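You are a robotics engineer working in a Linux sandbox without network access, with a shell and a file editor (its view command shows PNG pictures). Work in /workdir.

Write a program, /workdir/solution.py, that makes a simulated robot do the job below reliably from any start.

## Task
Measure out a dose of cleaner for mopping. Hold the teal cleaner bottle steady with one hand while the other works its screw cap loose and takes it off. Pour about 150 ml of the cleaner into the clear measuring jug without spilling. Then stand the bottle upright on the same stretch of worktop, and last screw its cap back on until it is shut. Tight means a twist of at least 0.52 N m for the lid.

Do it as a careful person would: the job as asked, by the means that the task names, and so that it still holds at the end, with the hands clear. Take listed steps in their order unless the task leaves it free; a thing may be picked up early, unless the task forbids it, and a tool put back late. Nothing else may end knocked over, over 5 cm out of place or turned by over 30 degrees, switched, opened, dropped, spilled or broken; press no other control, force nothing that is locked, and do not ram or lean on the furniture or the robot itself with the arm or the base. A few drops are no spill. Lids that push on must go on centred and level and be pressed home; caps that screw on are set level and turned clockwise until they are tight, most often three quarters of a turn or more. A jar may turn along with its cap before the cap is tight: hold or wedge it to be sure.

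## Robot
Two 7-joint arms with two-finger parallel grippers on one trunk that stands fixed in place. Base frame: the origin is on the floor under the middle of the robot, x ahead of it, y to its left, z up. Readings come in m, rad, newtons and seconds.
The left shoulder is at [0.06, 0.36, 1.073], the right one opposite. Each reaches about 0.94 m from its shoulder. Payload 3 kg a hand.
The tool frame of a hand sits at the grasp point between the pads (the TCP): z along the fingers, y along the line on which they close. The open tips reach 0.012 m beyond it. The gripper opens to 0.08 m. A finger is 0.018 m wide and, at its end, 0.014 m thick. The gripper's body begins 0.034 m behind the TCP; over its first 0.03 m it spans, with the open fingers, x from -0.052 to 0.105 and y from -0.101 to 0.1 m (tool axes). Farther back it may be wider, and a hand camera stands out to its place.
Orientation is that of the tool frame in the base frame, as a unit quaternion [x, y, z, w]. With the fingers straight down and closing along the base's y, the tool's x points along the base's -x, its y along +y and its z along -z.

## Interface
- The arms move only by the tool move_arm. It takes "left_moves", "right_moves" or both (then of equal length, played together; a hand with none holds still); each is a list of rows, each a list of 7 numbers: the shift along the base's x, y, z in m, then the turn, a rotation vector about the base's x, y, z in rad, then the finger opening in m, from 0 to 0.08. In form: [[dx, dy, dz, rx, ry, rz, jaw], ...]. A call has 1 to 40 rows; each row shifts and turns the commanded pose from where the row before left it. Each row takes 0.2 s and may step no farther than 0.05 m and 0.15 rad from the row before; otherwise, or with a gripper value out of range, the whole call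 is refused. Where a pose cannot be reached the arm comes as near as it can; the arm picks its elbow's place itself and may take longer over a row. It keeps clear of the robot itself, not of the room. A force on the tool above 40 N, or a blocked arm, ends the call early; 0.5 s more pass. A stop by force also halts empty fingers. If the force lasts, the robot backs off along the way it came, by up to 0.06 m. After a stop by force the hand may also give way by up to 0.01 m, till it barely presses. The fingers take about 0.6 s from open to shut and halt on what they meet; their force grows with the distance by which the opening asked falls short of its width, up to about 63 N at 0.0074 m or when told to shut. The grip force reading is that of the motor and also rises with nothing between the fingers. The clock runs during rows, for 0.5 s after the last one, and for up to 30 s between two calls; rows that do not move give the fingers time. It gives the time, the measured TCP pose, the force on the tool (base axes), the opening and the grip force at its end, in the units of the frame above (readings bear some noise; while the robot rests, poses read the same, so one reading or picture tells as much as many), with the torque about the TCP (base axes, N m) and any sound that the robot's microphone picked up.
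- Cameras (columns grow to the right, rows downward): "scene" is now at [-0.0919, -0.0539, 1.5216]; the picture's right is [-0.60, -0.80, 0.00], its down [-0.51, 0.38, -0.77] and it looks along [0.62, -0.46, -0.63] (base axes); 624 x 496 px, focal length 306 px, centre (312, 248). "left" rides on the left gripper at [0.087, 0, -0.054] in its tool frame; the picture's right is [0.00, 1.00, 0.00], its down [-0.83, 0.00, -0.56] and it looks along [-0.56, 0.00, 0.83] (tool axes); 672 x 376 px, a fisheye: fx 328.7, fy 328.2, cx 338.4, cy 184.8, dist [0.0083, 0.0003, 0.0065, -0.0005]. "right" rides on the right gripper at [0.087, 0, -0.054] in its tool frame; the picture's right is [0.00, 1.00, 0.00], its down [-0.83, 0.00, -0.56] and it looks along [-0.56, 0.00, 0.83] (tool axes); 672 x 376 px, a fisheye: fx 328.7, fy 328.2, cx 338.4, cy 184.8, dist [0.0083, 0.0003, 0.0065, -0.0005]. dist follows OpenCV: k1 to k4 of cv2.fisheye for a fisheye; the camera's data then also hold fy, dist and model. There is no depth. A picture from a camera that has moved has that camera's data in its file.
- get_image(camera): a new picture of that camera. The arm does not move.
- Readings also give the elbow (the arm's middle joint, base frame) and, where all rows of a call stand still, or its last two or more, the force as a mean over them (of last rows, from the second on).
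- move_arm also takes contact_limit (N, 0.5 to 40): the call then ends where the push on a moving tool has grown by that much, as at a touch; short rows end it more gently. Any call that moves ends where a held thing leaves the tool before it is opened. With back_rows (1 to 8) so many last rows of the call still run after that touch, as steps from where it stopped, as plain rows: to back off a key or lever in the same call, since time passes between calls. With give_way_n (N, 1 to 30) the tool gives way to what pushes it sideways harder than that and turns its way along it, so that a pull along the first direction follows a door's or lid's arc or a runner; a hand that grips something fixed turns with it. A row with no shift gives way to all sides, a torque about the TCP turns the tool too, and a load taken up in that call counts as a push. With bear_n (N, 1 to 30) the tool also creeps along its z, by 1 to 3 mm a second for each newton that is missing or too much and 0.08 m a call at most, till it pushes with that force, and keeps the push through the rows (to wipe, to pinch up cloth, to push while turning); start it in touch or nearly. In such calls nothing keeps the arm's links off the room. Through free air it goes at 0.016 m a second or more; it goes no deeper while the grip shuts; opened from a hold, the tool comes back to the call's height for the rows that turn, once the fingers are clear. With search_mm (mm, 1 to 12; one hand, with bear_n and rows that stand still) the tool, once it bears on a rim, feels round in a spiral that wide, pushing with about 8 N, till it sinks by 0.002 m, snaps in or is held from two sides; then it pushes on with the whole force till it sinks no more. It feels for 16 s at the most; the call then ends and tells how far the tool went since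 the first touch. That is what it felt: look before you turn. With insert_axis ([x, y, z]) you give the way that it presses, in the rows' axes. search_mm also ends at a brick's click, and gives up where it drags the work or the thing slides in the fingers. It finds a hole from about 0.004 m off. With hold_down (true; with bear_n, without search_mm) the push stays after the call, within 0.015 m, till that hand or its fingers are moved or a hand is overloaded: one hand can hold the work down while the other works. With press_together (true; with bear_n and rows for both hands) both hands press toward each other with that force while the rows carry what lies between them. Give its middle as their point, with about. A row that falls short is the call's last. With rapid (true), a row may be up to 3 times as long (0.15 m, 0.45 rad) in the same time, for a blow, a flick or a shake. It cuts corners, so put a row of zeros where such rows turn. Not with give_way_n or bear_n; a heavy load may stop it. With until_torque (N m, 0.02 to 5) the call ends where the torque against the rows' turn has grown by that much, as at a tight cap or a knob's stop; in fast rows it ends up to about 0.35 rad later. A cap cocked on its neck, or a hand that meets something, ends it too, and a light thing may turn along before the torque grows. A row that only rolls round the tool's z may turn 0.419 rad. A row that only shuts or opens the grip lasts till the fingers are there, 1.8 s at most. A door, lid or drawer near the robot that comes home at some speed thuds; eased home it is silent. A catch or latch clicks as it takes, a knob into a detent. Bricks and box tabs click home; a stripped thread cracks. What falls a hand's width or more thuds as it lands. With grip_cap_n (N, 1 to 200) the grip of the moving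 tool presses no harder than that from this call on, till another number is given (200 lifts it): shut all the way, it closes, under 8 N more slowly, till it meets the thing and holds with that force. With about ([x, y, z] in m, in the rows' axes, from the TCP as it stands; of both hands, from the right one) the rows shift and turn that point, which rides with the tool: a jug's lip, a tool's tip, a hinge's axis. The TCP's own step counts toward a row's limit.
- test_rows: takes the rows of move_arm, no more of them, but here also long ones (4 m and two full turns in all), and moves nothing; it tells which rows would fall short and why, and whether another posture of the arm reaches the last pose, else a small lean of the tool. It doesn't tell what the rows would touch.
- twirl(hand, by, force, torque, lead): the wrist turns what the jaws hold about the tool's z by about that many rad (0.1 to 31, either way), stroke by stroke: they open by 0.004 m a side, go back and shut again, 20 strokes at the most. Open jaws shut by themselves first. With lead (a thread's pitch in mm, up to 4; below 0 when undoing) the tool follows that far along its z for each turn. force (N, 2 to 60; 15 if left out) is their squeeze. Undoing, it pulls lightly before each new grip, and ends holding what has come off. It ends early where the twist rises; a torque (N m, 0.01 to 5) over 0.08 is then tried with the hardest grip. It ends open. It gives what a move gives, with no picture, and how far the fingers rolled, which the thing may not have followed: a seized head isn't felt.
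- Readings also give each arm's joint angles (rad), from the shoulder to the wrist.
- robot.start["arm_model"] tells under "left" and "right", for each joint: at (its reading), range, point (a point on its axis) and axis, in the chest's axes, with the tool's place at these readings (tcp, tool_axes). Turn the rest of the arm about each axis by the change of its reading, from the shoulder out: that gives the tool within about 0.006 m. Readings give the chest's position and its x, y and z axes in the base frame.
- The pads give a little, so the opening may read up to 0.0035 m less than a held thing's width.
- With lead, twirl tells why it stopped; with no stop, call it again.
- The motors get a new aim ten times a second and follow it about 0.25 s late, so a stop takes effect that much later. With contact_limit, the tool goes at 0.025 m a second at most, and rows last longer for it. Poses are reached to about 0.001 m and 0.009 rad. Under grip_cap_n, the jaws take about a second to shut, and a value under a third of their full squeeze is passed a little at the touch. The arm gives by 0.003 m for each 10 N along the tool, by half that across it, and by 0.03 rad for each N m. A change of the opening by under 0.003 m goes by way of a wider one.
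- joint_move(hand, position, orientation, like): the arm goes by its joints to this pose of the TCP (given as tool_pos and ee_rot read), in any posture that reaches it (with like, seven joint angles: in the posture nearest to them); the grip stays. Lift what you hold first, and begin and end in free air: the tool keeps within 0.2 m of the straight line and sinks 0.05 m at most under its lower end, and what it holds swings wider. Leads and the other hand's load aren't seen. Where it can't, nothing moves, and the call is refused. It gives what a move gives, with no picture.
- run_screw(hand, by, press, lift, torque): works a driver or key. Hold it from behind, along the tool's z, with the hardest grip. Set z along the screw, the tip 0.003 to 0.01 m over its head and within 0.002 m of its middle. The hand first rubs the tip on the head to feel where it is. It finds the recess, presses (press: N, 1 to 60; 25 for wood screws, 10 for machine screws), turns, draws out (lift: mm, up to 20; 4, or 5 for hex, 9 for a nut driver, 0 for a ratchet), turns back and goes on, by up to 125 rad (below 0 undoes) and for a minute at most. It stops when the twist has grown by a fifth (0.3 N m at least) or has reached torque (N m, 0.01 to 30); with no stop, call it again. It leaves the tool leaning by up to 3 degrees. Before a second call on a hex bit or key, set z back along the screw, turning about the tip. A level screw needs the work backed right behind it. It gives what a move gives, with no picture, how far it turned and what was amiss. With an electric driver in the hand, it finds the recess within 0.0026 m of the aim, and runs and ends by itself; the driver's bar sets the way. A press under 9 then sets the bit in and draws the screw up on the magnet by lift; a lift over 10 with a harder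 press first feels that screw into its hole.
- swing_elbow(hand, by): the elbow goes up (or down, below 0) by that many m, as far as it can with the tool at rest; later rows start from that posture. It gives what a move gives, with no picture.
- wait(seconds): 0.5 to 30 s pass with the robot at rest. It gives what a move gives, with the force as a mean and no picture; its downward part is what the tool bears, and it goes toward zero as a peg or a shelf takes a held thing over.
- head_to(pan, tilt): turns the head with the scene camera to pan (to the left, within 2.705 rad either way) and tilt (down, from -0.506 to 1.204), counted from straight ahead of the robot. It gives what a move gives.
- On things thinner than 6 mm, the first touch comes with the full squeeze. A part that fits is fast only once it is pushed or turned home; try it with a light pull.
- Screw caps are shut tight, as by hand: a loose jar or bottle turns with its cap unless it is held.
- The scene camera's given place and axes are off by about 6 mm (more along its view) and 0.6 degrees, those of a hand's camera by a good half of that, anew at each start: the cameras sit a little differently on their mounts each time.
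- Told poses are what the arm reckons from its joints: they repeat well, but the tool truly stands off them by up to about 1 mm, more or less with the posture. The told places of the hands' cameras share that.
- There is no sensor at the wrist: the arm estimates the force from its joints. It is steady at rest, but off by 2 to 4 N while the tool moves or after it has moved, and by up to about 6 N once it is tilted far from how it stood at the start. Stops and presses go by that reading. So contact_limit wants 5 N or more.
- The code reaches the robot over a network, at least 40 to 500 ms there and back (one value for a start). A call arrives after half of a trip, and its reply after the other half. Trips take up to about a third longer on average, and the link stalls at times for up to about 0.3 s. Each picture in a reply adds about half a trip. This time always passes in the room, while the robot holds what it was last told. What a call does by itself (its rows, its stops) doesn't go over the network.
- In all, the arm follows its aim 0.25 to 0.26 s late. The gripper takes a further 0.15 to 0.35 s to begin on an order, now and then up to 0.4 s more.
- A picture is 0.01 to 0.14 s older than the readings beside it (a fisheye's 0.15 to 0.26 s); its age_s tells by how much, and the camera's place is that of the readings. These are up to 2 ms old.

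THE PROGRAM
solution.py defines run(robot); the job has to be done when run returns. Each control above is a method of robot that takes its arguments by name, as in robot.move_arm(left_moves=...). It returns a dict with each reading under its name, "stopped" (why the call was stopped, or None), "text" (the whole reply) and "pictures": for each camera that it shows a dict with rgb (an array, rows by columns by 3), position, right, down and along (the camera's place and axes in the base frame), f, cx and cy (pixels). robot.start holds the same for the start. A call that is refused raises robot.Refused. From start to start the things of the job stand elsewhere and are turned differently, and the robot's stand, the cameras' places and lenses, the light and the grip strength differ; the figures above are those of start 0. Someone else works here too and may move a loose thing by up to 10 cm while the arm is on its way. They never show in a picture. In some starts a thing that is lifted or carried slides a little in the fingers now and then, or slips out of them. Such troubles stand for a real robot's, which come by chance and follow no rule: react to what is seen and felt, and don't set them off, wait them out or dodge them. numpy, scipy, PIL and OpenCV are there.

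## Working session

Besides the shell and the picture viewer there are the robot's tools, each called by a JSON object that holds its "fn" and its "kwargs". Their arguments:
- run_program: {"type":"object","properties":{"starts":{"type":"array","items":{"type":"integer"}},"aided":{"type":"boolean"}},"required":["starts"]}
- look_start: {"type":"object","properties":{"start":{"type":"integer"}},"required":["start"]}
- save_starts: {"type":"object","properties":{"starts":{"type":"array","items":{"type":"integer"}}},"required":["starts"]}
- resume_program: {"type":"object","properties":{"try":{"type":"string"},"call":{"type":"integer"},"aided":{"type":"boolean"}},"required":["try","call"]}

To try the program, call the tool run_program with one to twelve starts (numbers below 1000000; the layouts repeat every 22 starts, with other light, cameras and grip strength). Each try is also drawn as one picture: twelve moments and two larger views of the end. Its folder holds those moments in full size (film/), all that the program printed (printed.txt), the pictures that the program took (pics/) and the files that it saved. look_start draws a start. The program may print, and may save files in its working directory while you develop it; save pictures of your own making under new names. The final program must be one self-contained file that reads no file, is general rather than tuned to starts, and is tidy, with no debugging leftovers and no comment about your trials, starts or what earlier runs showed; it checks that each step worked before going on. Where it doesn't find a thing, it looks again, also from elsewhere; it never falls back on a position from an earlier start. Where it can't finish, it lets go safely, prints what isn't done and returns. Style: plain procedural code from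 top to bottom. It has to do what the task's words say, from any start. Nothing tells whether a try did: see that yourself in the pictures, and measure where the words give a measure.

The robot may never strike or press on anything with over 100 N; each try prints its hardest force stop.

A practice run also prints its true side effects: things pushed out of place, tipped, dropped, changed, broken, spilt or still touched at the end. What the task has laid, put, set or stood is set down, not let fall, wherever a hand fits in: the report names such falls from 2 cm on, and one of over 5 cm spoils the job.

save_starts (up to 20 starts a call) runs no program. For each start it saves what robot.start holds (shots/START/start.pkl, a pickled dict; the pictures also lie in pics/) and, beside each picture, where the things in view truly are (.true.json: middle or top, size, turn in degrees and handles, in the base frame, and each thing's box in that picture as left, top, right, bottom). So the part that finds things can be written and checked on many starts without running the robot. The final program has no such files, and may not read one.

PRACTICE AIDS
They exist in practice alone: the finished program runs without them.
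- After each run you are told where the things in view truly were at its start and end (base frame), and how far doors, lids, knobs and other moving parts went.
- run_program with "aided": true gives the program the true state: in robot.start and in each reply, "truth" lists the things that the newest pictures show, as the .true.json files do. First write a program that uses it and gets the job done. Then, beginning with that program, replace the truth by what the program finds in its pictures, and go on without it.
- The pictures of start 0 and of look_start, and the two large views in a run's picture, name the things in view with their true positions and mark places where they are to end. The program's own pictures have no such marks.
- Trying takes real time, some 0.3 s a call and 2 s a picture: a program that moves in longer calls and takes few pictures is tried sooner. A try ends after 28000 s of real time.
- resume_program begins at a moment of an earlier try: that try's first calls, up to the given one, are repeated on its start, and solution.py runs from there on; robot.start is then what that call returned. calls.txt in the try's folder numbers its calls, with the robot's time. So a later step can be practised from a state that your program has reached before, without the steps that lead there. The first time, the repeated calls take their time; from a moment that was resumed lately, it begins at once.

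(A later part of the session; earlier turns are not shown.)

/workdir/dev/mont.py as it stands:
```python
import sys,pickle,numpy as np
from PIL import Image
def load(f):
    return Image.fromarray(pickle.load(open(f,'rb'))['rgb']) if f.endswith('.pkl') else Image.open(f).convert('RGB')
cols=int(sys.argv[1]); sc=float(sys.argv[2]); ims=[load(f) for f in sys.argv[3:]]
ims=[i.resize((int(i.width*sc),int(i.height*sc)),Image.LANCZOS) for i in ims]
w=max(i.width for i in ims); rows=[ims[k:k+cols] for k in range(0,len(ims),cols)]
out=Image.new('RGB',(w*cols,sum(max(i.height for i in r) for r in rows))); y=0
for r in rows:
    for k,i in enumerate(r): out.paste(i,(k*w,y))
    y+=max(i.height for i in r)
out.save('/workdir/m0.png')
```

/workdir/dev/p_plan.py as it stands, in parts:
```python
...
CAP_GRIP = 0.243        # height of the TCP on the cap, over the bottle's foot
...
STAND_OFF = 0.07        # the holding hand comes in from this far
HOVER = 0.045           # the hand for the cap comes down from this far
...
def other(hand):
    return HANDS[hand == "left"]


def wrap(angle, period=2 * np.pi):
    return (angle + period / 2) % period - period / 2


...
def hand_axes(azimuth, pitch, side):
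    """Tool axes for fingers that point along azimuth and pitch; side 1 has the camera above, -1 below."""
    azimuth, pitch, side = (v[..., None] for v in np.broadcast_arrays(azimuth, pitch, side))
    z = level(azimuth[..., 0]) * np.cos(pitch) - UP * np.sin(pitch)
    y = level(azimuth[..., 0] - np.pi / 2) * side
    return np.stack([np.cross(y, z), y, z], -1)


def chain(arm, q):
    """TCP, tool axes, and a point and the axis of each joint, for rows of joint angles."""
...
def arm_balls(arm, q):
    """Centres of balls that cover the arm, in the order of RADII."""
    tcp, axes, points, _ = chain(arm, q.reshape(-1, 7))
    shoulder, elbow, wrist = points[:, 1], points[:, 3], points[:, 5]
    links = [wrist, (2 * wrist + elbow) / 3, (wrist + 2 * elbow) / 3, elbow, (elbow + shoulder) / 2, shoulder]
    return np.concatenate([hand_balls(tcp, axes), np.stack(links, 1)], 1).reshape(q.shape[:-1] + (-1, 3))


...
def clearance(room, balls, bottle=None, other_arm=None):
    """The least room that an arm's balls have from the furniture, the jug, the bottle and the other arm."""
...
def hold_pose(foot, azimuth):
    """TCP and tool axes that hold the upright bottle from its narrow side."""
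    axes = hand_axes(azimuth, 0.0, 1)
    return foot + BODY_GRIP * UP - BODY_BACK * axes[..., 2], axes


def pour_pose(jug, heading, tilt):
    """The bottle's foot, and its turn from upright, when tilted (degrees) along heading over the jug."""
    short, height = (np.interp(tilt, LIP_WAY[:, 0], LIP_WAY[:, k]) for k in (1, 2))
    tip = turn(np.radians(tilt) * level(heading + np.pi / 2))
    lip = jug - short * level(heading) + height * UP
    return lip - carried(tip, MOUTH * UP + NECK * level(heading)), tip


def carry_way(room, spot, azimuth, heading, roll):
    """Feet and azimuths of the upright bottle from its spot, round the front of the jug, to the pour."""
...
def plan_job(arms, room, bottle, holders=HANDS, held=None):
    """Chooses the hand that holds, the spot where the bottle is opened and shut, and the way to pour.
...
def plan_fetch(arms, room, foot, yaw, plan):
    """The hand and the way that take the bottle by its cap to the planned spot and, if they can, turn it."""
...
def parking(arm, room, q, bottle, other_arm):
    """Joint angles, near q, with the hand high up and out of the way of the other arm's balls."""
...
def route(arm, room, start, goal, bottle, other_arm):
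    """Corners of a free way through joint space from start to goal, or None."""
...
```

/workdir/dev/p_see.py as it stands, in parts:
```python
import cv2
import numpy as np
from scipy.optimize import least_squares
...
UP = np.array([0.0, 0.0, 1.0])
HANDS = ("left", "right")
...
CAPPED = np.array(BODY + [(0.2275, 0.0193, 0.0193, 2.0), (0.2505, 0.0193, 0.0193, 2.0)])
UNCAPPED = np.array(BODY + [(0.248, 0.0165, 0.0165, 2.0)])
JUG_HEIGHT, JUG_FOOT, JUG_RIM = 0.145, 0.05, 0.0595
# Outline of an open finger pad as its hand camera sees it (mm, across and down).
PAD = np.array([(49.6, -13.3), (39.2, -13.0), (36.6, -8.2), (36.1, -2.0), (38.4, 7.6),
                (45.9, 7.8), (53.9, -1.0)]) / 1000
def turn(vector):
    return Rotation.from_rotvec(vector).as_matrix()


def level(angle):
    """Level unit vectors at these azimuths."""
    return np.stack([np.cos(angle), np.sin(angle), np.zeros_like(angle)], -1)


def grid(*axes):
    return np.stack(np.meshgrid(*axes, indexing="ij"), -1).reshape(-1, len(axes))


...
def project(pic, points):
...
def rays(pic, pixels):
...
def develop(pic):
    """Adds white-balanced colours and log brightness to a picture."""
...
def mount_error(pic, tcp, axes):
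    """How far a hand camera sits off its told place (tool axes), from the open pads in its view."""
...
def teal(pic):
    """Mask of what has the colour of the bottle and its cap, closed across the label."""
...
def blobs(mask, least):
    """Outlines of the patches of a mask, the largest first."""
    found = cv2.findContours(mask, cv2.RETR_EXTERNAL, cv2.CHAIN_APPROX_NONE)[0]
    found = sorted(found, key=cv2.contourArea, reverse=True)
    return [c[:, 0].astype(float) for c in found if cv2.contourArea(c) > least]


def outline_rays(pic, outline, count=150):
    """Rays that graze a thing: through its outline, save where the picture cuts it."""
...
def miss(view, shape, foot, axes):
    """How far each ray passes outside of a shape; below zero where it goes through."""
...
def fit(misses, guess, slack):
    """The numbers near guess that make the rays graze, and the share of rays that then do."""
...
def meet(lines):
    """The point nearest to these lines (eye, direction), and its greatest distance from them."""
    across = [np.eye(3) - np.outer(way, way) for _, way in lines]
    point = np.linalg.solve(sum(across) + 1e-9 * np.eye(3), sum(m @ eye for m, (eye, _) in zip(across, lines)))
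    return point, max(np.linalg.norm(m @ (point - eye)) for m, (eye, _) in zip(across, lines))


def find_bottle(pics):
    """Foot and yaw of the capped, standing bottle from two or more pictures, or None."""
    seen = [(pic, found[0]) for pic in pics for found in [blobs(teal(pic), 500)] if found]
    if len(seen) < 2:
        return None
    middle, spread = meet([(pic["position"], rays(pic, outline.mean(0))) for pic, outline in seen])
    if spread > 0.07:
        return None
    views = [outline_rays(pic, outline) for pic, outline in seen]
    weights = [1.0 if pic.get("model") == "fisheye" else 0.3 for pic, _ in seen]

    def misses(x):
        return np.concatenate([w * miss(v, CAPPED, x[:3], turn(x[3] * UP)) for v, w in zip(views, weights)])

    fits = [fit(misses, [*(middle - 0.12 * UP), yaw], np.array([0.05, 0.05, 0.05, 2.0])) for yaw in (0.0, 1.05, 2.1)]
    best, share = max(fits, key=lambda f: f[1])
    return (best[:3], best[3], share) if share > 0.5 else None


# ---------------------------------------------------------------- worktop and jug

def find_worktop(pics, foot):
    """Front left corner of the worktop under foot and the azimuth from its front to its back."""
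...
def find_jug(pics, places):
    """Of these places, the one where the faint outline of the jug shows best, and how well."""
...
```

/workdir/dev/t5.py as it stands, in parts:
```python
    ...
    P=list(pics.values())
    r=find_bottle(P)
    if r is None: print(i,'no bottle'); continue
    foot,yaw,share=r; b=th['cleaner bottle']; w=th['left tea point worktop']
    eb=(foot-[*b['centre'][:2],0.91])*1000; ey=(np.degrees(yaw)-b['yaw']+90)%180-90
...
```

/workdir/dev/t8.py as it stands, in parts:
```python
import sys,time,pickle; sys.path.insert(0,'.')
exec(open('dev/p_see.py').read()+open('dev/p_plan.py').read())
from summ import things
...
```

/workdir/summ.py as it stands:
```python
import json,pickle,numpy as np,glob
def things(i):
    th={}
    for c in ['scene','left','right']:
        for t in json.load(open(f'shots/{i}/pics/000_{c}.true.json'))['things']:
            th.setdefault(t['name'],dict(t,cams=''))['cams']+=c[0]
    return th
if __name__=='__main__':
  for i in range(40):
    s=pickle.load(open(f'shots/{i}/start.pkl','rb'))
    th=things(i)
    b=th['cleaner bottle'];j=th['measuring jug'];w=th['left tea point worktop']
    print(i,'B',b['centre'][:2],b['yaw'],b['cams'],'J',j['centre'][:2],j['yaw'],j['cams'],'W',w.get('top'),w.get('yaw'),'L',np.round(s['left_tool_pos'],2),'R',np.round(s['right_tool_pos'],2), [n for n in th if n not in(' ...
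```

```bash
cd /workdir && python3 - <<'E'
s=open('dev/p_see.py').read()
old=s[s.index("def find_bottle(pics):"):s.index("# ---------------------------------------------------------------- worktop and jug")]
new='''def bottle_outline(pic):
    """Outline of the largest teal patch of a picture, or None. A cap in the camera's hand is left out."""
    mask = teal(pic)
    if "cap" in pic:
        ring = 0.023 * level(np.linspace(0, 2 * np.pi, 24))
        points = pic["cap"][0] + np.vstack([ring - 0.012 * UP, ring + 0.019 * UP]) @ pic["cap"][1].T
        cv2.fillConvexPoly(mask, cv2.convexHull(project(pic, points).astype(np.int32)), 0)
    return next(iter(blobs(mask, 500)), None)


def find_bottle(pics, shape, last=None):
    """Foot and yaw of the standing bottle, or None. Without its last foot and yaw, it takes two pictures."""
    seen = [(pic, outline) for pic in pics for outline in [bottle_outline(pic)] if outline is not None]
    if len(seen) < (1 if last else 2):
        return None
    lines = [(pic["position"], rays(pic, outline.mean(0))) for pic, outline in seen]
    views = [outline_rays(pic, outline) for pic, outline in seen]
    weights = [1.0 if pic.get("model") == "fisheye" else 0.3 for pic, _ in seen]
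    feet = [meet(lines)[0] - 0.12 * UP] if len(seen) > 1 else []
    guesses = []
    if last:
        eye, way = lines[0]
        feet += [eye + way * (last[0][2] + height - eye[2]) / min(way[2], -0.2) for height in (0.11, 0.19)]
        feet = [np.r_[foot[:2], last[0][2]] for foot in feet]
        guesses = [[*last[0], last[1]]]
    guesses += [[*foot, yaw] for foot in feet for yaw in (0.0, 1.05, 2.1)]

    def misses(x):
        return np.concatenate([w * miss(v, shape, x[:3], turn(x[3] * UP)) for v, w in zip(views, weights)])

    best, share = None, 0.45
    for guess in guesses:
        found = fit(misses, guess, np.array([0.05, 0.05, 0.0005 if last else 0.05, 2.0]))
        if found[1] > share:
            best, share = found
        if last and share > 0.7:
            break
    return None if best is None else (best[:3], best[3])


def find_top(pics, shape, foot, yaw):
    """Foot of the bottle as the outline of its top alone tells it, in pictures from close by."""
    views = []
    for pic in pics:
        outline = bottle_outline(pic)
        if outline is None:
            return None
        eye, ways = outline_rays(pic, outline, 500)
        near = np.linalg.norm(np.cross(ways, foot + 0.245 * UP - eye), axis=1) < 0.027
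        if near.sum() < 30:
            return None
        views.append((eye, ways[near]))

    def misses(x):
        return 3 * np.concatenate([miss(view, shape, x, turn(yaw * UP)) for view in views])

    best, share = fit(misses, foot, np.array([0.01, 0.01, 0.003 if len(pics) > 1 else 0.0001]))
    return best if share > 0.5 else None


'''
s=s.replace(old,new)
s=s.replace("import cv2\n","from types import SimpleNamespace\n\nimport cv2\n")
s+='''

def find_liquid(pic, empty, jug):
    """Foot of the jug and millilitres in it, from a picture and one of the empty jug; None if it makes no sense."""
    dark = np.log(empty["colour"][..., 0] + 0.03) - np.log(pic["colour"][..., 0] + 0.03)
    blue = pic["colour"][..., 2] > 1.1 * pic["colour"][..., 0]
    core = cv2.morphologyEx(((dark > 0.3) & blue & (teal(pic) == 0)).astype(np.uint8), cv2.MORPH_OPEN, np.ones((5, 5)))
    found = [o for o in blobs(core, 100) if np.linalg.norm(np.cross(rays(pic, o.mean(0)), jug - pic["position"])) < 0.06]
    if not found:
        return jug, 0.0
    view = outline_rays(pic, found[0])

    def misses(x):
        radii = LIQUID_RADIUS + FLARE * np.array([0, x[2]])
        shape = np.c_[[0, max(x[2], 1e-4)], radii, radii, [2, 2]]
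        return 2 * miss(view, shape, np.r_[x[:2], jug[2] + JUG_FLOOR], np.eye(3))

    best, share = fit(misses, [*jug[:2], 0.012], np.array([0.02, 0.02, 0.03]))
    height = max(best[2], 0.0)
    print("liquid", np.round(best, 4), round(share, 2), cv2.contourArea(found[0].astype(np.float32)))
    return np.r_[best[:2], jug[2]], 1e6 * np.pi * height * (LIQUID_RADIUS + FLARE * height / 2) ** 2
'''
s=s.replace("JUG_HEIGHT, JUG_FOOT, JUG_RIM = 0.145, 0.05, 0.0595\n","JUG_HEIGHT, JUG_FOOT, JUG_RIM = 0.145, 0.05, 0.0595\nJUG_FLOOR, LIQUID_RADIUS, FLARE = 0.003, 0.048, 0.068\n")
open('dev/p_see.py','w').write(s)
E
cat > dev/p_job.py <<'E'


# ---------------------------------------------------------------- moving and looking

OPEN = 0.08
CAP_WIDTH, BODY_WIDTH = 0.0386, 0.0586      # finger gaps of a firm grip


class Trouble(Exception):
    """A step could not be done."""


def send(job, control, **arguments):
    """Calls the robot, keeps its readings and tells why it stopped, if it did."""
    job.now = getattr(job.robot, control)(**arguments)
    return job.now["stopped"]


def pose(job, hand):
    return np.array(job.now[hand + "_tool_pos"]), Rotation.from_quat(job.now[hand + "_ee_rot"]).as_matrix()


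def joints(job, hand):
    return np.array(job.now[hand + "_joint angles"])


def balls_now(job, hand):
    return arm_balls(job.arms[hand], joints(job, hand))


def holds(job, hand, width):
    return abs(job.now[hand + "_finger_gap"] - width) < 0.004


def rows_through(start, poses, jaw, step, spin):
    rows = []
    for tcp, axes in poses:
        shift, by = tcp - start[0], Rotation.from_matrix(axes @ start[1].T).as_rotvec()
        count = int(np.ceil(max(np.linalg.norm(shift) / step, np.linalg.norm(by) / spin, 0.001)))
        rows += [[*(shift / count).tolist(), *(by / count).tolist(), jaw]] * count
        start = tcp, axes
    return rows


def move(job, hand, poses, step=0.02, spin=0.1, **options):
    """Takes the hand through these poses; False if something stopped it."""
    rows = rows_through(pose(job, hand), poses, job.jaws[hand], step, spin) + [[0.0] * 6 + [job.jaws[hand]]]
    for first in range(0, len(rows), 40):
        if send(job, "move_arm", **{hand + "_moves": rows[first:first + 40]}, **options):
            return False
    return True


def shift(job, hand, by, **options):
    tcp, axes = pose(job, hand)
    return move(job, hand, [(tcp + by, axes)], **options)


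def set_jaw(job, hand, opening):
    job.jaws[hand] = opening
    send(job, "move_arm", **{hand + "_moves": [[0.0] * 6 + [opening]]})


def travel(job, hand, goal, standing=True):
    """Takes an arm by its joints to these angles, round the other arm and the things on the worktop."""
    arm = job.arms[hand]
    corners = route(arm, job.room, joints(job, hand), goal, job.room["bottle"] if standing else None,
                    balls_now(job, other(hand)))
    if corners is None:
        raise Trouble(f"no free way for the {hand} arm")
    for a, b in zip(corners, corners[1:]):
        for q in np.linspace(a, b, 2 + int(np.abs(b - a).max()))[1:]:
            tcp, axes, _, _ = chain(arm, q[None])
            if send(job, "joint_move", hand=hand, position=tcp[0].tolist(), like=q.tolist(),
                    orientation=Rotation.from_matrix(axes[0]).as_quat().tolist()):
                raise Trouble(f"the {hand} arm was stopped on its way")


def make_room(job, hand, balls):
    """Parks this arm if it is in the way of the other one's balls."""
    if clearance(job.room, balls_now(job, hand), None, balls) < 0.04:
        goal = parking(job.arms[hand], job.room, joints(job, hand), job.room["bottle"], balls)
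        if goal is None:
            raise Trouble(f"no place to park the {hand} arm")
        travel(job, hand, goal)


def prepare(job, camera, pic):
    pic = develop(pic)
    if camera in HANDS:
        tcp, axes = pose(job, camera)
        pic["position"] = pic["position"] + axes @ job.mounts[camera]
        if job.cap_in == camera:
            pic["cap"] = tcp, axes
    return pic


def look(job, *cameras):
    return [prepare(job, camera, job.robot.get_image(camera=camera)["pictures"][camera]) for camera in cameras]


def check_bottle(job, *cameras):
    """Finds the standing bottle anew and tells how far it is from where it was."""
    shape = UNCAPPED if job.cap_in else CAPPED
    found = find_bottle(look(job, *cameras), shape, (job.room["bottle"], job.yaw))
    if not found:
        raise Trouble("the bottle is not to be seen")
    moved = np.linalg.norm(found[0] - job.room["bottle"])
    job.room["bottle"], job.yaw = np.r_[found[0][:2], job.room["corner"][2]], found[1]
    print("bottle", np.round(found[0], 4), round(np.degrees(found[1]) % 180, 1), round(moved, 4))
    return moved


def check_jug(job, pics):
    """Finds the jug anew and tells how far it is from where it was."""
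    places = job.room["jug"] + grid(*[np.arange(-0.12, 0.1201, 0.005)] * 2, [0])
    jug, score, rival = find_jug(pics, places)
    moved = np.linalg.norm(jug - job.room["jug"])
    print("jug", np.round(jug, 4), round(score, 2), round(rival, 2), round(moved, 4))
    if score < 0.35:
        raise Trouble("the jug is not to be seen")
    job.room["jug"] = jug
    return moved


# ---------------------------------------------------------------- the job

def begin(robot):
    start = robot.start
    arms = {hand: dict({key: np.array(value, float) for key, value in start["arm_model"][hand].items()},
                       chest=np.array(start["chest position"])) for hand in HANDS}
    job = SimpleNamespace(robot=robot, now=start, arms=arms, jaws={hand: OPEN for hand in HANDS}, mounts={},
                          cap_in=None, plan=None)
    for hand in HANDS:
        offset, score = mount_error(develop(start["pictures"][hand]), *pose(job, hand))
        job.mounts[hand] = offset * (score > 0.5)
    return job


def survey(job):
    """Finds the bottle, the worktop and the jug."""
    pics = [prepare(job, camera, pic) for camera, pic in job.robot.start["pictures"].items()]
    found = find_bottle(pics, CAPPED)
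    foot, job.yaw = found
    corner, inward, _, _ = find_worktop(pics, foot)
    places = grid(np.arange(0.05, 0.75, 0.005), np.arange(0.05, 0.5, 0.005))
    places = corner + places[:, :1] * level(inward - np.pi / 2) + places[:, 1:] * level(inward)
    jug, score, rival = find_jug(pics, places[np.linalg.norm(places - foot, axis=1) > 0.08])
    job.room = dict(corner=corner, inward=inward, jug=jug, bottle=foot)
    print(job.room, job.yaw, score, rival)


def replan(job):
    plans = plan_job(job.arms, job.room, job.room["bottle"])
    if not plans:
        raise Trouble("found no way to pour into the jug")
    job.plan = plans[0]
    print({k: np.round(v, 2) if not isinstance(v, str) else v for k, v in job.plan.items() if k != "joints"})


def in_place(job):
    return (np.linalg.norm(job.room["bottle"] - job.plan["spot"]) < 0.02
            and abs(wrap(job.plan["azimuth"] - job.yaw, np.pi)) < 0.15)


def set_down(job, hand, height):
    """Lowers what the hand holds till the worktop takes it, by this height at most."""
    return not shift(job, hand, -height * UP, step=0.001, contact_limit=6)


def fetch(job):
    """Takes the shut bottle by its cap to its spot, close over the worktop."""
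    foot = job.room["bottle"]
    way = plan_fetch(job.arms, job.room, foot, job.yaw, job.plan)
    if way is None:
        raise Trouble("the bottle is out of reach")
    hand, tcps, axes = way["hand"], way["tcps"], way["axes"]
    make_room(job, other(hand), arm_balls(job.arms[hand], way["joints"]))
    travel(job, hand, way["joints"][0])
    if check_bottle(job, hand, "scene") > 0.015:
        return
    grip = tcps[1] + job.room["bottle"] - foot
    if move(job, hand, [(grip - HOVER * axes[1, :, 2], axes[1])]) and move(job, hand, [(grip, axes[1])], contact_limit=8):
        set_jaw(job, hand, 0.0)
        if holds(job, hand, CAP_WIDTH):
            shift(job, hand, 0.008 * UP, step=0.004)
            move(job, hand, [(tcp + 0.008 * UP, a) for tcp, a in zip(tcps[2:-1], axes[2:-1])], step=0.012, spin=0.1)
            if holds(job, hand, CAP_WIDTH):
                set_down(job, hand, 0.012)
            tcp, now = pose(job, hand)
            job.room["bottle"] = np.r_[tcp[:2], foot[2]]
            job.yaw += Rotation.from_matrix(now @ axes[1].T).as_rotvec()[2]
        set_jaw(job, hand, OPEN)
    shift(job, hand, -HOVER * pose(job, hand)[1][:, 2])
    check_bottle(job, hand, "scene")


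def side_pose(job):
    """The pose that holds the bottle as it stands now, from the planned side."""
    azimuth = job.plan["azimuth"]
    return hold_pose(job.room["bottle"], azimuth + wrap(job.yaw - azimuth, np.pi))


def take_hold(job):
    """Brings the bottle to where both hands can work on it, and grips its body."""
    replan(job)
    for _ in range(8):
        if not in_place(job):
            fetch(job)
            continue
        holder, capper = job.plan["holder"], job.plan["capper"]
        make_room(job, holder, arm_balls(job.arms[capper], job.plan["over_cap"]))
        travel(job, capper, job.plan["over_cap"])
        travel(job, holder, job.plan["joints"][0])
        check_bottle(job, capper, holder)
        if not in_place(job):
            continue
        tcp, axes = side_pose(job)
        if move(job, holder, [(tcp - STAND_OFF * axes[:, 2], axes)]) and move(job, holder, [(tcp, axes)], contact_limit=7):
            set_jaw(job, holder, 0.0)
            if holds(job, holder, BODY_WIDTH):
                return
            set_jaw(job, holder, OPEN)
        move(job, holder, [(tcp - STAND_OFF * axes[:, 2], axes)])
    raise Trouble("could not take hold of the bottle")


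def take_cap_off(job):
    hand = job.plan["capper"]
    axes = hand_axes(np.arctan2(*pose(job, hand)[1][1::-1, 0]) + np.pi, np.pi / 2, -1)
    pics = []
    for roll in (np.pi / 2, -np.pi / 2):
        steps = [(job.room["bottle"] + (CAP_GRIP + HOVER) * UP, turn(part * roll * UP) @ axes) for part in (0, 1)]
        move(job, hand, steps, spin=0.3)
        pics += look(job, hand)
    for p in pics:
        print("top1", find_top([p], CAPPED, job.room["bottle"], job.yaw))
    foot = find_top(pics, CAPPED, job.room["bottle"], job.yaw)
    print("top", foot)
    if foot is None:
        raise Trouble("the cap is not to be seen")
    job.room["bottle"] = np.r_[foot[:2], job.room["bottle"][2]]
    move(job, hand, [(foot + (CAP_GRIP + HOVER) * UP, axes)], spin=0.3)
    if not move(job, hand, [(foot + CAP_GRIP * UP, axes)], contact_limit=8):
        raise Trouble("the hand met something on its way to the cap")
    for _ in range(3):
        why = send(job, "twirl", hand=hand, by=-16.0, force=20.0, lead=-4.0, torque=2.0)
        if why and "come off" in why:
            break
    else:
        raise Trouble("the cap does not come off")
    set_jaw(job, hand, 0.0)
    job.cap_in, job.cap_off = hand, pose(job, hand)
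    if not shift(job, hand, 0.04 * UP, contact_limit=8) or not holds(job, hand, CAP_WIDTH):
        raise Trouble("the cap does not come off")
    job.cap_over = pose(job, hand)
    job.neck = find_top(look(job, hand), UNCAPPED, job.room["bottle"], job.yaw)
    print("neck", job.neck)


def tilted(job, tilt):
    """The holding hand's pose for this tilt of the bottle over the jug."""
    grip, upright = hold_pose(np.zeros(3), job.plan["heading"] + job.plan["roll"] * np.pi / 2)
    foot, tip = pour_pose(job.room["jug"], job.plan["heading"], tilt)
    return foot + tip @ grip, tip @ upright


def carry_to_jug(job):
    plan = job.plan
    holder, capper = plan["holder"], plan["capper"]
    travel(job, capper, plan["watch"])
    check_jug(job, look(job, capper))
    job.stand = pose(job, holder)
    azimuth = np.arctan2(job.stand[1][1, 2], job.stand[1][0, 2])
    job.carry = [hold_pose(*stand) for stand in carry_way(job.room, job.room["bottle"], azimuth, plan["heading"], plan["roll"])]
    move(job, holder, job.carry, step=0.015, spin=0.08)
    move(job, holder, [tilted(job, tilt) for tilt in range(5, 66, 5)], step=0.015, spin=0.05)
    job.empty = look(job, capper, "scene")[0]
    check_jug(job, [job.empty])


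STEPS = [survey, take_hold, take_cap_off, carry_to_jug]
E
cat > dev/harness.py <<'E'


# ================= development harness
import pickle, sys, traceback, base64, zlib
np.set_printoptions(precision=4, suppress=True, linewidth=200)
class Proxy:
    def __init__(s, robot):
        s.r = robot; s.start = robot.start; s.Refused = robot.Refused; s.n = 0; s.log = []; s.last = robot.start; s.job = None
    def __getattr__(s, name):
        f = getattr(s.r, name)
        def g(**k):
            who = '<'.join(x.name for x in traceback.extract_stack()[-2:-7:-1] if x.name not in ('send', '<listcomp>', 'run', 'g'))
            s.n += 1
            try: r = f(**k)
            except s.Refused as e:
                print('#%d REFUSED' % s.n, name, who, str(e)[:300]); raise
            if name == 'test_rows': print('#%d test' % s.n, r['text'][:300]); return r
            if name == 'get_image':
                cam = k['camera']; p = r['pictures'][cam]
                tr = {t['name']: t for t in r.get('truth') or []}
                j = s.job
                s.log.append(dict(n=s.n, cam=cam, who=who, pic={a: b for a, b in p.items() if a != 'rgb'}, png=cv2.imencode('.png', p['rgb'])[1], truth=tr,
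                                  read={a: b for a, b in s.last.items() if a not in ('pictures', 'arm_model', 'truth')},
                                  mounts=j.mounts, cap_in=j.cap_in, room=dict(getattr(j, 'room', {})), yaw=getattr(j, 'yaw', None)))
                o = ''
                for n in ('cleaner bottle', 'lid', 'measuring jug'):
                    if n in tr:
                        c = np.array(tr[n]['centre']) - (0.0183 * level(np.radians(tr[n]['yaw'])) if n[0] == 'm' else 0)
                        o += ' %s %s y%d t%d' % (n[0], np.round(c, 3), tr[n]['yaw'], tr[n]['tilt'])
                print('#%d pic' % s.n, cam, who, o)
                return r
            s.last = r
            h = k.get('hand') or ('left' if 'left_moves' in k else 'right' if 'right_moves' in k else None)
            if name != 'joint_move' or r['stopped']:
                print('#%d' % s.n, name, who, 't%.1f' % r['t'], *([h[0], r[h + '_tool_pos'], 'F', r[h + '_wrist_force'], 'Tz', r[h + '_torque'][2], 'g', r[h + '_finger_gap']] if h else []),
                      *[(x, r[x]) for x in r if not x.startswith(('left_', 'right_', 'chest', 'head')) and x not in ('text', 't', 'truth', 'pictures') and r[x] is not None])
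            return r
        return g
def run(robot):
    p = Proxy(robot)
    try:
        if RESUME:
            job = SimpleNamespace(**pickle.loads(zlib.decompress(base64.b64decode(RESUME)))); job.robot = p; job.now = robot.start; p.n = job.n
            if 't' not in job.now: p.job = job; send(job, 'wait', seconds=0.5)
        else: job = begin(p)
        p.job = job
        for step in DEV_STEPS:
            step(job); job.n = p.n
            print('=== done', step.__name__, 'at call', p.n)
            pickle.dump({k: v for k, v in vars(job).items() if k not in ('robot', 'now')}, open('state_%s.pkl' % step.__name__, 'wb'))
    except Exception:
        print(traceback.format_exc()[-900:])
    pickle.dump(p.log, open('log.pkl', 'wb'))
E
cat > dev/build.py <<'E'
"""build.py [steps expr] [state file] [extra file]"""
import sys,pickle,base64,zlib
s=''.join(open('dev/'+f).read() for f in('p_see.py','p_plan.py','p_job.py'))
if len(sys.argv)>1:
    st=''
    if len(sys.argv)>2 and sys.argv[2]!='-':
        d=pickle.load(open(sys.argv[2],'rb')); print('resume at call',d['n'])
        d.pop('empty',None)
        st=base64.b64encode(zlib.compress(pickle.dumps(d))).decode()
    s+=open('dev/harness.py').read()
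    if len(sys.argv)>3: s+=open(sys.argv[3]).read()
    s+='\nRESUME=%r\nDEV_STEPS=%s\n'%(st,sys.argv[1])
open('solution.py','w').write(s); compile(s,'s','exec')
E
sed -i 's/r=find_bottle(P)/r=find_bottle(P,CAPPED)/; s/foot,yaw,share=r/foot,yaw=r; share=0/' dev/t5.py && python3 dev/t5.py 0 6 v && python3 dev/build.py STEPS
```

```text
0 [0.82, 0.69] B [ 0.6 -1.1 -0.8] -0.9 0.00 W [-13.6   9.6] 1.1 0.33 0.26 J [0.6 1. ] 0.77 0.42 2.0s
1 [0.82, 0.73] B [-2.2 -0.5 -0.4] 1.2 0.00 W [-14.8  -4.6] 0.5 0.66 0.36 J [1.3 2.8] 0.84 0.36 1.9s
2 [0.74, 0.79] B [ 3.1 -4.2 -1.3] -1.4 0.00 W [-7.2 -4.5] -0.2 0.80 0.52 J [ 0.7 -4.3] 0.91 0.32 2.0s
3 [0.75, 0.68] B [-2.9  1.8 -4.8] -0.8 0.00 W [-13.    8.7] 0.3 0.72 0.45 J [-2.4  4.8] 0.87 0.42 1.8s
4 [0.77, 0.78] B [-1.  -1.5 -0.4] -0.4 0.00 W [-11.7   5.4] 0.3 0.83 0.60 J [0.8 0.5] 0.75 0.57 1.9s
5 [0.78, 0.79] B [ 0.6 -2.3 -2.4] 1.2 0.00 W [-8.1  2.3] -0.1 0.76 0.51 J [ 1.1 -2.5] 0.81 0.37 1.8s
[-0.3 -1.3 -1.7 -0.2  0.3  0.4] [2.  1.8 1.6 1.  1.2 3.1] [-1.6 -0.5  1.4] [2.7 2.3 2.9]
[3.08 4.2  4.82 1.42 2.36 4.84]
[-16.46  -4.59  -0.17   0.33   0.26   0.75   0.18   0.  ] [-7.17  8.7   1.11  0.83  0.6   0.91  0.59  0.  ] [-11.85   0.76   0.33   0.68   0.45   0.82   0.41   0.  ]
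```

{"fn": "run_program", "kwargs": {"starts": [4], "aided": true}}

```text
start 4: the program ran to its end; ended at 129 s after 47 calls; force stops 0; side effects: floor cleaner tipped; floor cleaner is still touched; floor cleaner/cap is still touched; picture: runs/010_start4/film.png
truly, at the start (base frame, m): cleaner bottle middle [0.698, 0.168, 1.034], turned 95.0 degrees; measuring jug middle [0.701, -0.156, 0.982], turned 175.0 degrees; left tea point worktop top [0.888, 0.122, 0.91], turned -90.0 degrees; lid middle [0.698, 0.168, 1.149], turned 95.0 degrees
truly, at the end (base frame, m): cleaner bottle middle [0.598, -0.233, 1.111], turned 121.0 degrees; measuring jug middle [0.701, -0.156, 0.982], turned 175.0 degrees; left tea point worktop top [0.888, 0.122, 0.91], turned -90.0 degrees; lid middle [0.652, 0.007, 1.108], turned 22.0 degrees; kettle switch middle [0.871, 0.185, 0.948], turned to 0.0 degrees (shut 0.0, open 14.0); kitchen roll middle [0.949, -0.098, 1.025], turned 180.0 degrees; kettle lid middle [0.969, 0.237, 1.125], turned to -0.0 degrees (shut 0.0, open 82.0); kettle middle [0.968, 0.209, 1.024], turned -90.0 degrees; kettle base middle [0.968, 0.24, 0.921], turned -90.0 degrees
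truly, parts that move: kettle lid turns from 0 (shut) to 82 (open) degrees: -0 at the start, -0 to -0 on the way, -0 at the end; kettle switch turns from 0 (shut) to 14 (open) degrees: 0 at the start, 0 to 0 on the way, 0 at the end
 y143 t0 m [ 0.719 -0.158  0.982] y175 t0
#30 move_arm move<take_cap_off<<module> t53.1 l [0.6593, 0.14, 1.1976] F [-0.1, 0.6, -0.1] Tz 0.02 g 0.08 ("left joints allow a turn about the tool's z of", [1.222, -4.538])
#31 pic left look<take_cap_off<<module><_run_code  c [0.658 0.143 1.034] y143 t0 l [0.658 0.143 1.15 ] y143 t0 m [ 0.719 -0.158  0.982] y175 t0
top1 [0.6575 0.1427 0.9094]
top1 [0.6578 0.1413 0.9095]
top [0.6575 0.142  0.9094]
#32 move_arm move<take_cap_off<<module> t55.5 l [0.6573, 0.1416, 1.1978] F [0.1, 0.2, -1.4] Tz -0.03 g 0.08 ("left joints allow a turn about the tool's z of", [2.793, -2.967])
#33 move_arm move<take_cap_off<<module> t58.2 l [0.6575, 0.1427, 1.1523] F [0.1, -0.5, 0.4] Tz 0.01 g 0.08 ("left joints allow a turn about the tool's z of", [2.793, -2.967])
#34 twirl take_cap_off<<module><_run_code t101.2 l [0.6599, 0.142, 1.163] F [0.1, 0.8, -1.0] Tz -0.13 g 0.0389 ('stopped', 'it has come off its thread and is still held') ('fingers rolled', -8.901) ('strokes', 4)
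#35 move_arm set_jaw<take_cap_off<<module> t102.1 l [0.6599, 0.142, 1.1629] F [-0.1, 0.8, -1.2] Tz -0.13 g 0.0384 ("left joints allow a turn about the tool's z of", [5.585, -0.175])
#36 move_arm move<shift<take_cap_off t104.5 l [0.6596, 0.1422, 1.203] F [0.5, 0.6, -1.9] Tz -0.11 g 0.0384 ("left joints allow a turn about the tool's z of", [5.585, -0.175])
#37 pic left look<take_cap_off<<module><_run_code  c [0.659 0.142 1.034] y143 t0 l [0.66  0.143 1.199] y-140 t0 m [ 0.719 -0.158  0.982] y175 t0
neck [0.6568 0.1277 0.9096]
=== done take_cap_off at call 37
#43 pic left look<carry_to_jug<<module><_run_code  c [0.659 0.142 1.034] y143 t0 l [0.652 0.008 1.108] y23 t34 m [ 0.719 -0.158  0.982] y175 t0
jug [ 0.715  -0.1664  0.9096] 0.85 0.41 0.0106
#44 move_arm move<carry_to_jug<<module> t122.3 r [0.5331, -0.2456, 1.0296] F [-5.2, 1.4, -12.9] Tz 0.49 g 0.059 ("right joints allow a turn about the tool's z of", [2.618, -2.967])
#45 move_arm move<carry_to_jug<<module> t128.3 r [0.5686, -0.2259, 1.1011] F [-4.6, -0.2, -14.2] Tz 0.35 g 0.059 ("right joints allow a turn about the tool's z of", [3.84, -1.571])
#46 pic left look<carry_to_jug<<module><_run_code  c [ 0.598 -0.233  1.111] y121 t65 l [0.652 0.007 1.108] y22 t34 m [ 0.719 -0.158  0.982] y175 t0
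#47 pic scene look<carry_to_jug<<module><_run_code  c [ 0.598 -0.233  1.111] y121 t65 l [0.652 0.007 1.108] y22 t34 m [ 0.719 -0.158  0.982] y175 t0
jug [ 0.7137 -0.1624  0.9096] 0.84 0.43 0.0042
=== done carry_to_jug at call 47
```

```bash
cd /workdir && sed -i "s/if not x.startswith(('left_', 'right_', 'chest', 'head'))/if not x.startswith(('left', 'right', 'chest', 'head'))/; s/not in ('send', '<listcomp>', 'run', 'g')/not in ('send', '<listcomp>', 'run', 'g', 'move', 'look', '<module>', '_run_code', '_run_module_code', 'run_path')/" dev/harness.py; sed 's/("\(left\|right\) joints allow.*//; s/<<module>[^ ]*//' runs/010_start4/printed.txt | cut -c1-210 | head -40; ls runs/010_start4/pics
```

```text
{'corner': array([0.5783, 0.5009, 0.9096]), 'inward': np.float64(0.00500000000000111), 'jug': array([ 0.72  , -0.1571,  0.9096]), 'bottle': array([0.697 , 0.1665, 0.9096])} 1.6509691067295038 0.7461123 0.565513
=== done survey at call 0
{'cost': np.float64(0.97), 'holder': 'right', 'capper': 'left', 'spot': array([0.66, 0.14, 0.91]), 'azimuth': np.float64(-0.64), 'heading': np.float64(0.53), 'roll': np.float64(-1.0), 'over_cap': array([ 0.48, 
#4 pic left look<check_bottle<fetch<take_hold  c [0.698 0.168 1.034] y95 t0 l [0.698 0.168 1.149] y95 t0 m [ 0.719 -0.158  0.982] y175 t0
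#5 pic scene look<check_bottle<fetch<take_hold  c [0.698 0.168 1.034] y95 t0 l [0.698 0.168 1.149] y95 t0 m [ 0.719 -0.158  0.982] y175 t0
bottle [0.6987 0.1678 0.9093] 98.4 0.0021
#6 move_arm move<fetch<take_hold t11.1 l [0.6995, 0.1676, 1.1976] F [-1.5, 0.3, 0.0] Tz -0.2 g 0.08 
#7 move_arm move<fetch<take_hold t13.7 l [0.6983, 0.1679, 1.1528] F [-0.3, -0.3, -0.5] Tz -0.07 g 0.08 
#8 move_arm set_jaw<fetch<take_hold t15.4 l [0.6982, 0.1678, 1.1529] F [-0.8, 0.1, 0.0] Tz -0.08 g 0.0386 
#9 move_arm move<shift<fetch<take_hold t16.8 l [0.6982, 0.1679, 1.1571] F [-0.9, 1.2, -10.8] Tz -0.16 g 0.0386 
#10 move_arm move<fetch<take_hold t20.2 l [0.6598, 0.1412, 1.1637] F [1.0, 0.3, -11.0] Tz -0.05 g 0.0384 
#11 move_arm move<shift<set_down<fetch t23.7 l [0.6596, 0.1415, 1.1532] F [-0.2, 1.3, -5.9] Tz 0.0 g 0.0384 
#12 move_arm set_jaw<fetch<take_hold t25.4 l [0.6594, 0.1416, 1.1522] F [-0.7, 0.2, 0.1] Tz -0.02 g 0.08 
#13 move_arm move<shift<fetch<take_hold t26.9 l [0.6596, 0.1418, 1.1971] F [0.3, 1.1, -1.8] Tz -0.04 g 0.08 
#14 pic left look<check_bottle<fetch<take_hold  c [0.658 0.143 1.034] y143 t0 l [0.658 0.143 1.149] y143 t0 m [ 0.719 -0.158  0.982] y175 t0
#15 pic scene look<check_bottle<fetch<take_hold  c [0.658 0.143 1.034] y143 t0 l [0.658 0.143 1.149] y143 t0 m [ 0.719 -0.158  0.982] y175 t0
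bottle [0.6583 0.1433 0.9091] 145.0 0.0023
#23 pic left look<check_bottle<take_hold  c [0.658 0.143 1.034] y143 t0 l [0.658 0.143 1.149] y143 t0 m [ 0.719 -0.158  0.982] y175 t0
#24 pic right look<check_bottle<take_hold  c [0.658 0.143 1.034] y143 t0 l [0.658 0.143 1.149] y143 t0 m [ 0.719 -0.158  0.982] y175 t0
bottle [0.6593 0.1403 0.9095] 141.5 0.0032
#25 move_arm move<take_hold t42.0 r [0.5858, 0.1975, 1.0092] F [-6.0, 2.1, -3.1] Tz 0.21 g 0.08 
#26 move_arm move<take_hold t45.6 r [0.6415, 0.1553, 1.0105] F [-6.8, 1.4, -4.5] Tz 0.28 g 0.08 
#27 move_arm set_jaw<take_hold t47.4 r [0.6417, 0.1554, 1.0097] F [-5.4, 1.9, -3.8] Tz 0.09 g 0.059 
=== done take_hold at call 27
#28 move_arm move<take_cap_off t49.6 l [0.6592, 0.1402, 1.1971] F [-0.4, 1.3, 0.1] Tz 0.05 g 0.08 
#29 pic left look<take_cap_off  c [0.658 0.143 1.034] y143 t0 l [0.658 0.143 1.149] y143 t0 m [ 0.719 -0.158  0.982] y175 t0
#30 move_arm move<take_cap_off t53.1 l [0.6593, 0.14, 1.1976] F [-0.1, 0.6, -0.1] Tz 0.02 g 0.08 
#31 pic left look<take_cap_off  c [0.658 0.143 1.034] y143 t0 l [0.658 0.143 1.15 ] y143 t0 m [ 0.719 -0.158  0.982] y175 t0
top1 [0.6575 0.1427 0.9094]
top1 [0.6578 0.1413 0.9095]
top [0.6575 0.142  0.9094]
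#32 move_arm move<take_cap_off t55.5 l [0.6573, 0.1416, 1.1978] F [0.1, 0.2, -1.4] Tz -0.03 g 0.08 
#33 move_arm move<take_cap_off t58.2 l [0.6575, 0.1427, 1.1523] F [0.1, -0.5, 0.4] Tz 0.01 g 0.08 
#34 twirl take_cap_off t101.2 l [0.6599, 0.142, 1.163] F [0.1, 0.8, -1.0] Tz -0.13 g 0.0389 ('stopped', 'it has come off its thread and is still held') ('fingers rolled', -8.901) ('strokes', 4)
#35 move_arm set_jaw<take_cap_off t102.1 l [0.6599, 0.142, 1.1629] F [-0.1, 0.8, -1.2] Tz -0.13 g 0.0384 
#36 move_arm move<shift<take_cap_off t104.5 l [0.6596, 0.1422, 1.203] F [0.5, 0.6, -1.9] Tz -0.11 g 0.0384 
#37 pic left look<take_cap_off  c [0.659 0.142 1.034] y143 t0 l [0.66  0.143 1.199] y-140 t0 m [ 0.719 -0.158  0.982] y175 t0
neck [0.6568 0.1277 0.9096]
=== done take_cap_off at call 37
#43 pic left look<carry_to_jug  c [0.659 0.142 1.034] y143 t0 l [0.652 0.008 1.108] y23 t34 m [ 0.719 -0.158  0.982] y175 t0
000_left.json
000_left.png
000_right.json
000_right.png
000_scene.json
000_scene.png
005_left.json
005_left.png
006_scene.json
006_scene.png
017_left.json
017_left.png
018_scene.json
018_scene.png
028_left.json
028_left.png
029_right.json
029_right.png
035_left.json
035_left.png
038_left.json
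038_left.png
046_left.json
046_left.png
054_left.json
054_left.png
058_left.json
058_left.png
059_scene.json
059_scene.png
```

View /workdir/runs/010_start4/film.png

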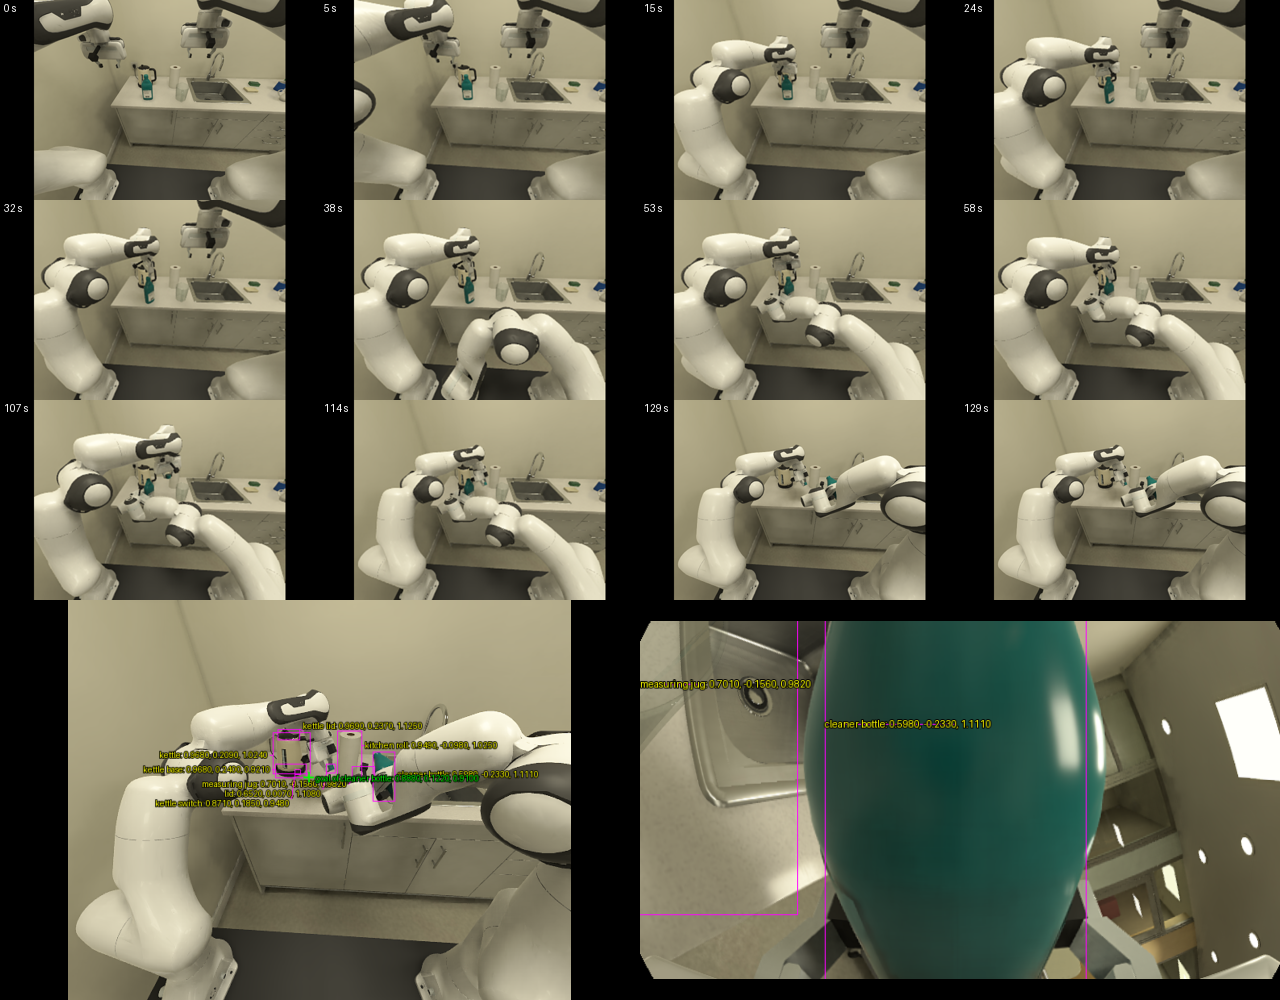

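```bash
cd /workdir && cat runs/010_start4/calls.txt | tr '\n' ';' ; cd runs/010_start4/pics && python3 ../../../dev/mont.py 3 0.9 028_left.png 029_right.png 035_left.png 046_left.png 054_left.png 058_left.png
```

```text
1 5.2 s joint_move;2 6.6 s joint_move;3 8.7 s joint_move;4 8.9 s get_image;5 9.1 s get_image;6 11.1 s move_arm;7 13.7 s move_arm;8 15.4 s move_arm;9 16.8 s move_arm;10 20.2 s move_arm;11 23.7 s move_arm;12 25.4 s move_arm;13 26.9 s move_arm;14 27.0 s get_image;15 27.2 s get_image;16 29.4 s joint_move;17 30.9 s joint_move;18 32.5 s joint_move;19 34.5 s joint_move;20 36.4 s joint_move;21 38.0 s joint_move;22 40.4 s joint_move;23 40.5 s get_image;24 40.8 s get_image;25 42.0 s move_arm;26 45.6 s move_arm;27 47.4 s move_arm;28 49.6 s move_arm;29 49.8 s get_image;30 53.1 s move_arm;31 53.2 s get_image;32 55.5 s move_arm;33 58.2 s move_arm;34 101.2 s twirl;35 102.1 s move_arm;36 104.5 s move_arm;37 104.7 s get_image;38 106.7 s joint_move;39 108.4 s joint_move;40 109.9 s joint_move;41 111.5 s joint_move;42 113.6 s joint_move;43 113.7 s get_image;44 122.3 s move_arm;45 128.3 s move_arm;46 128.4 s get_image;47 128.7 s get_image;
```

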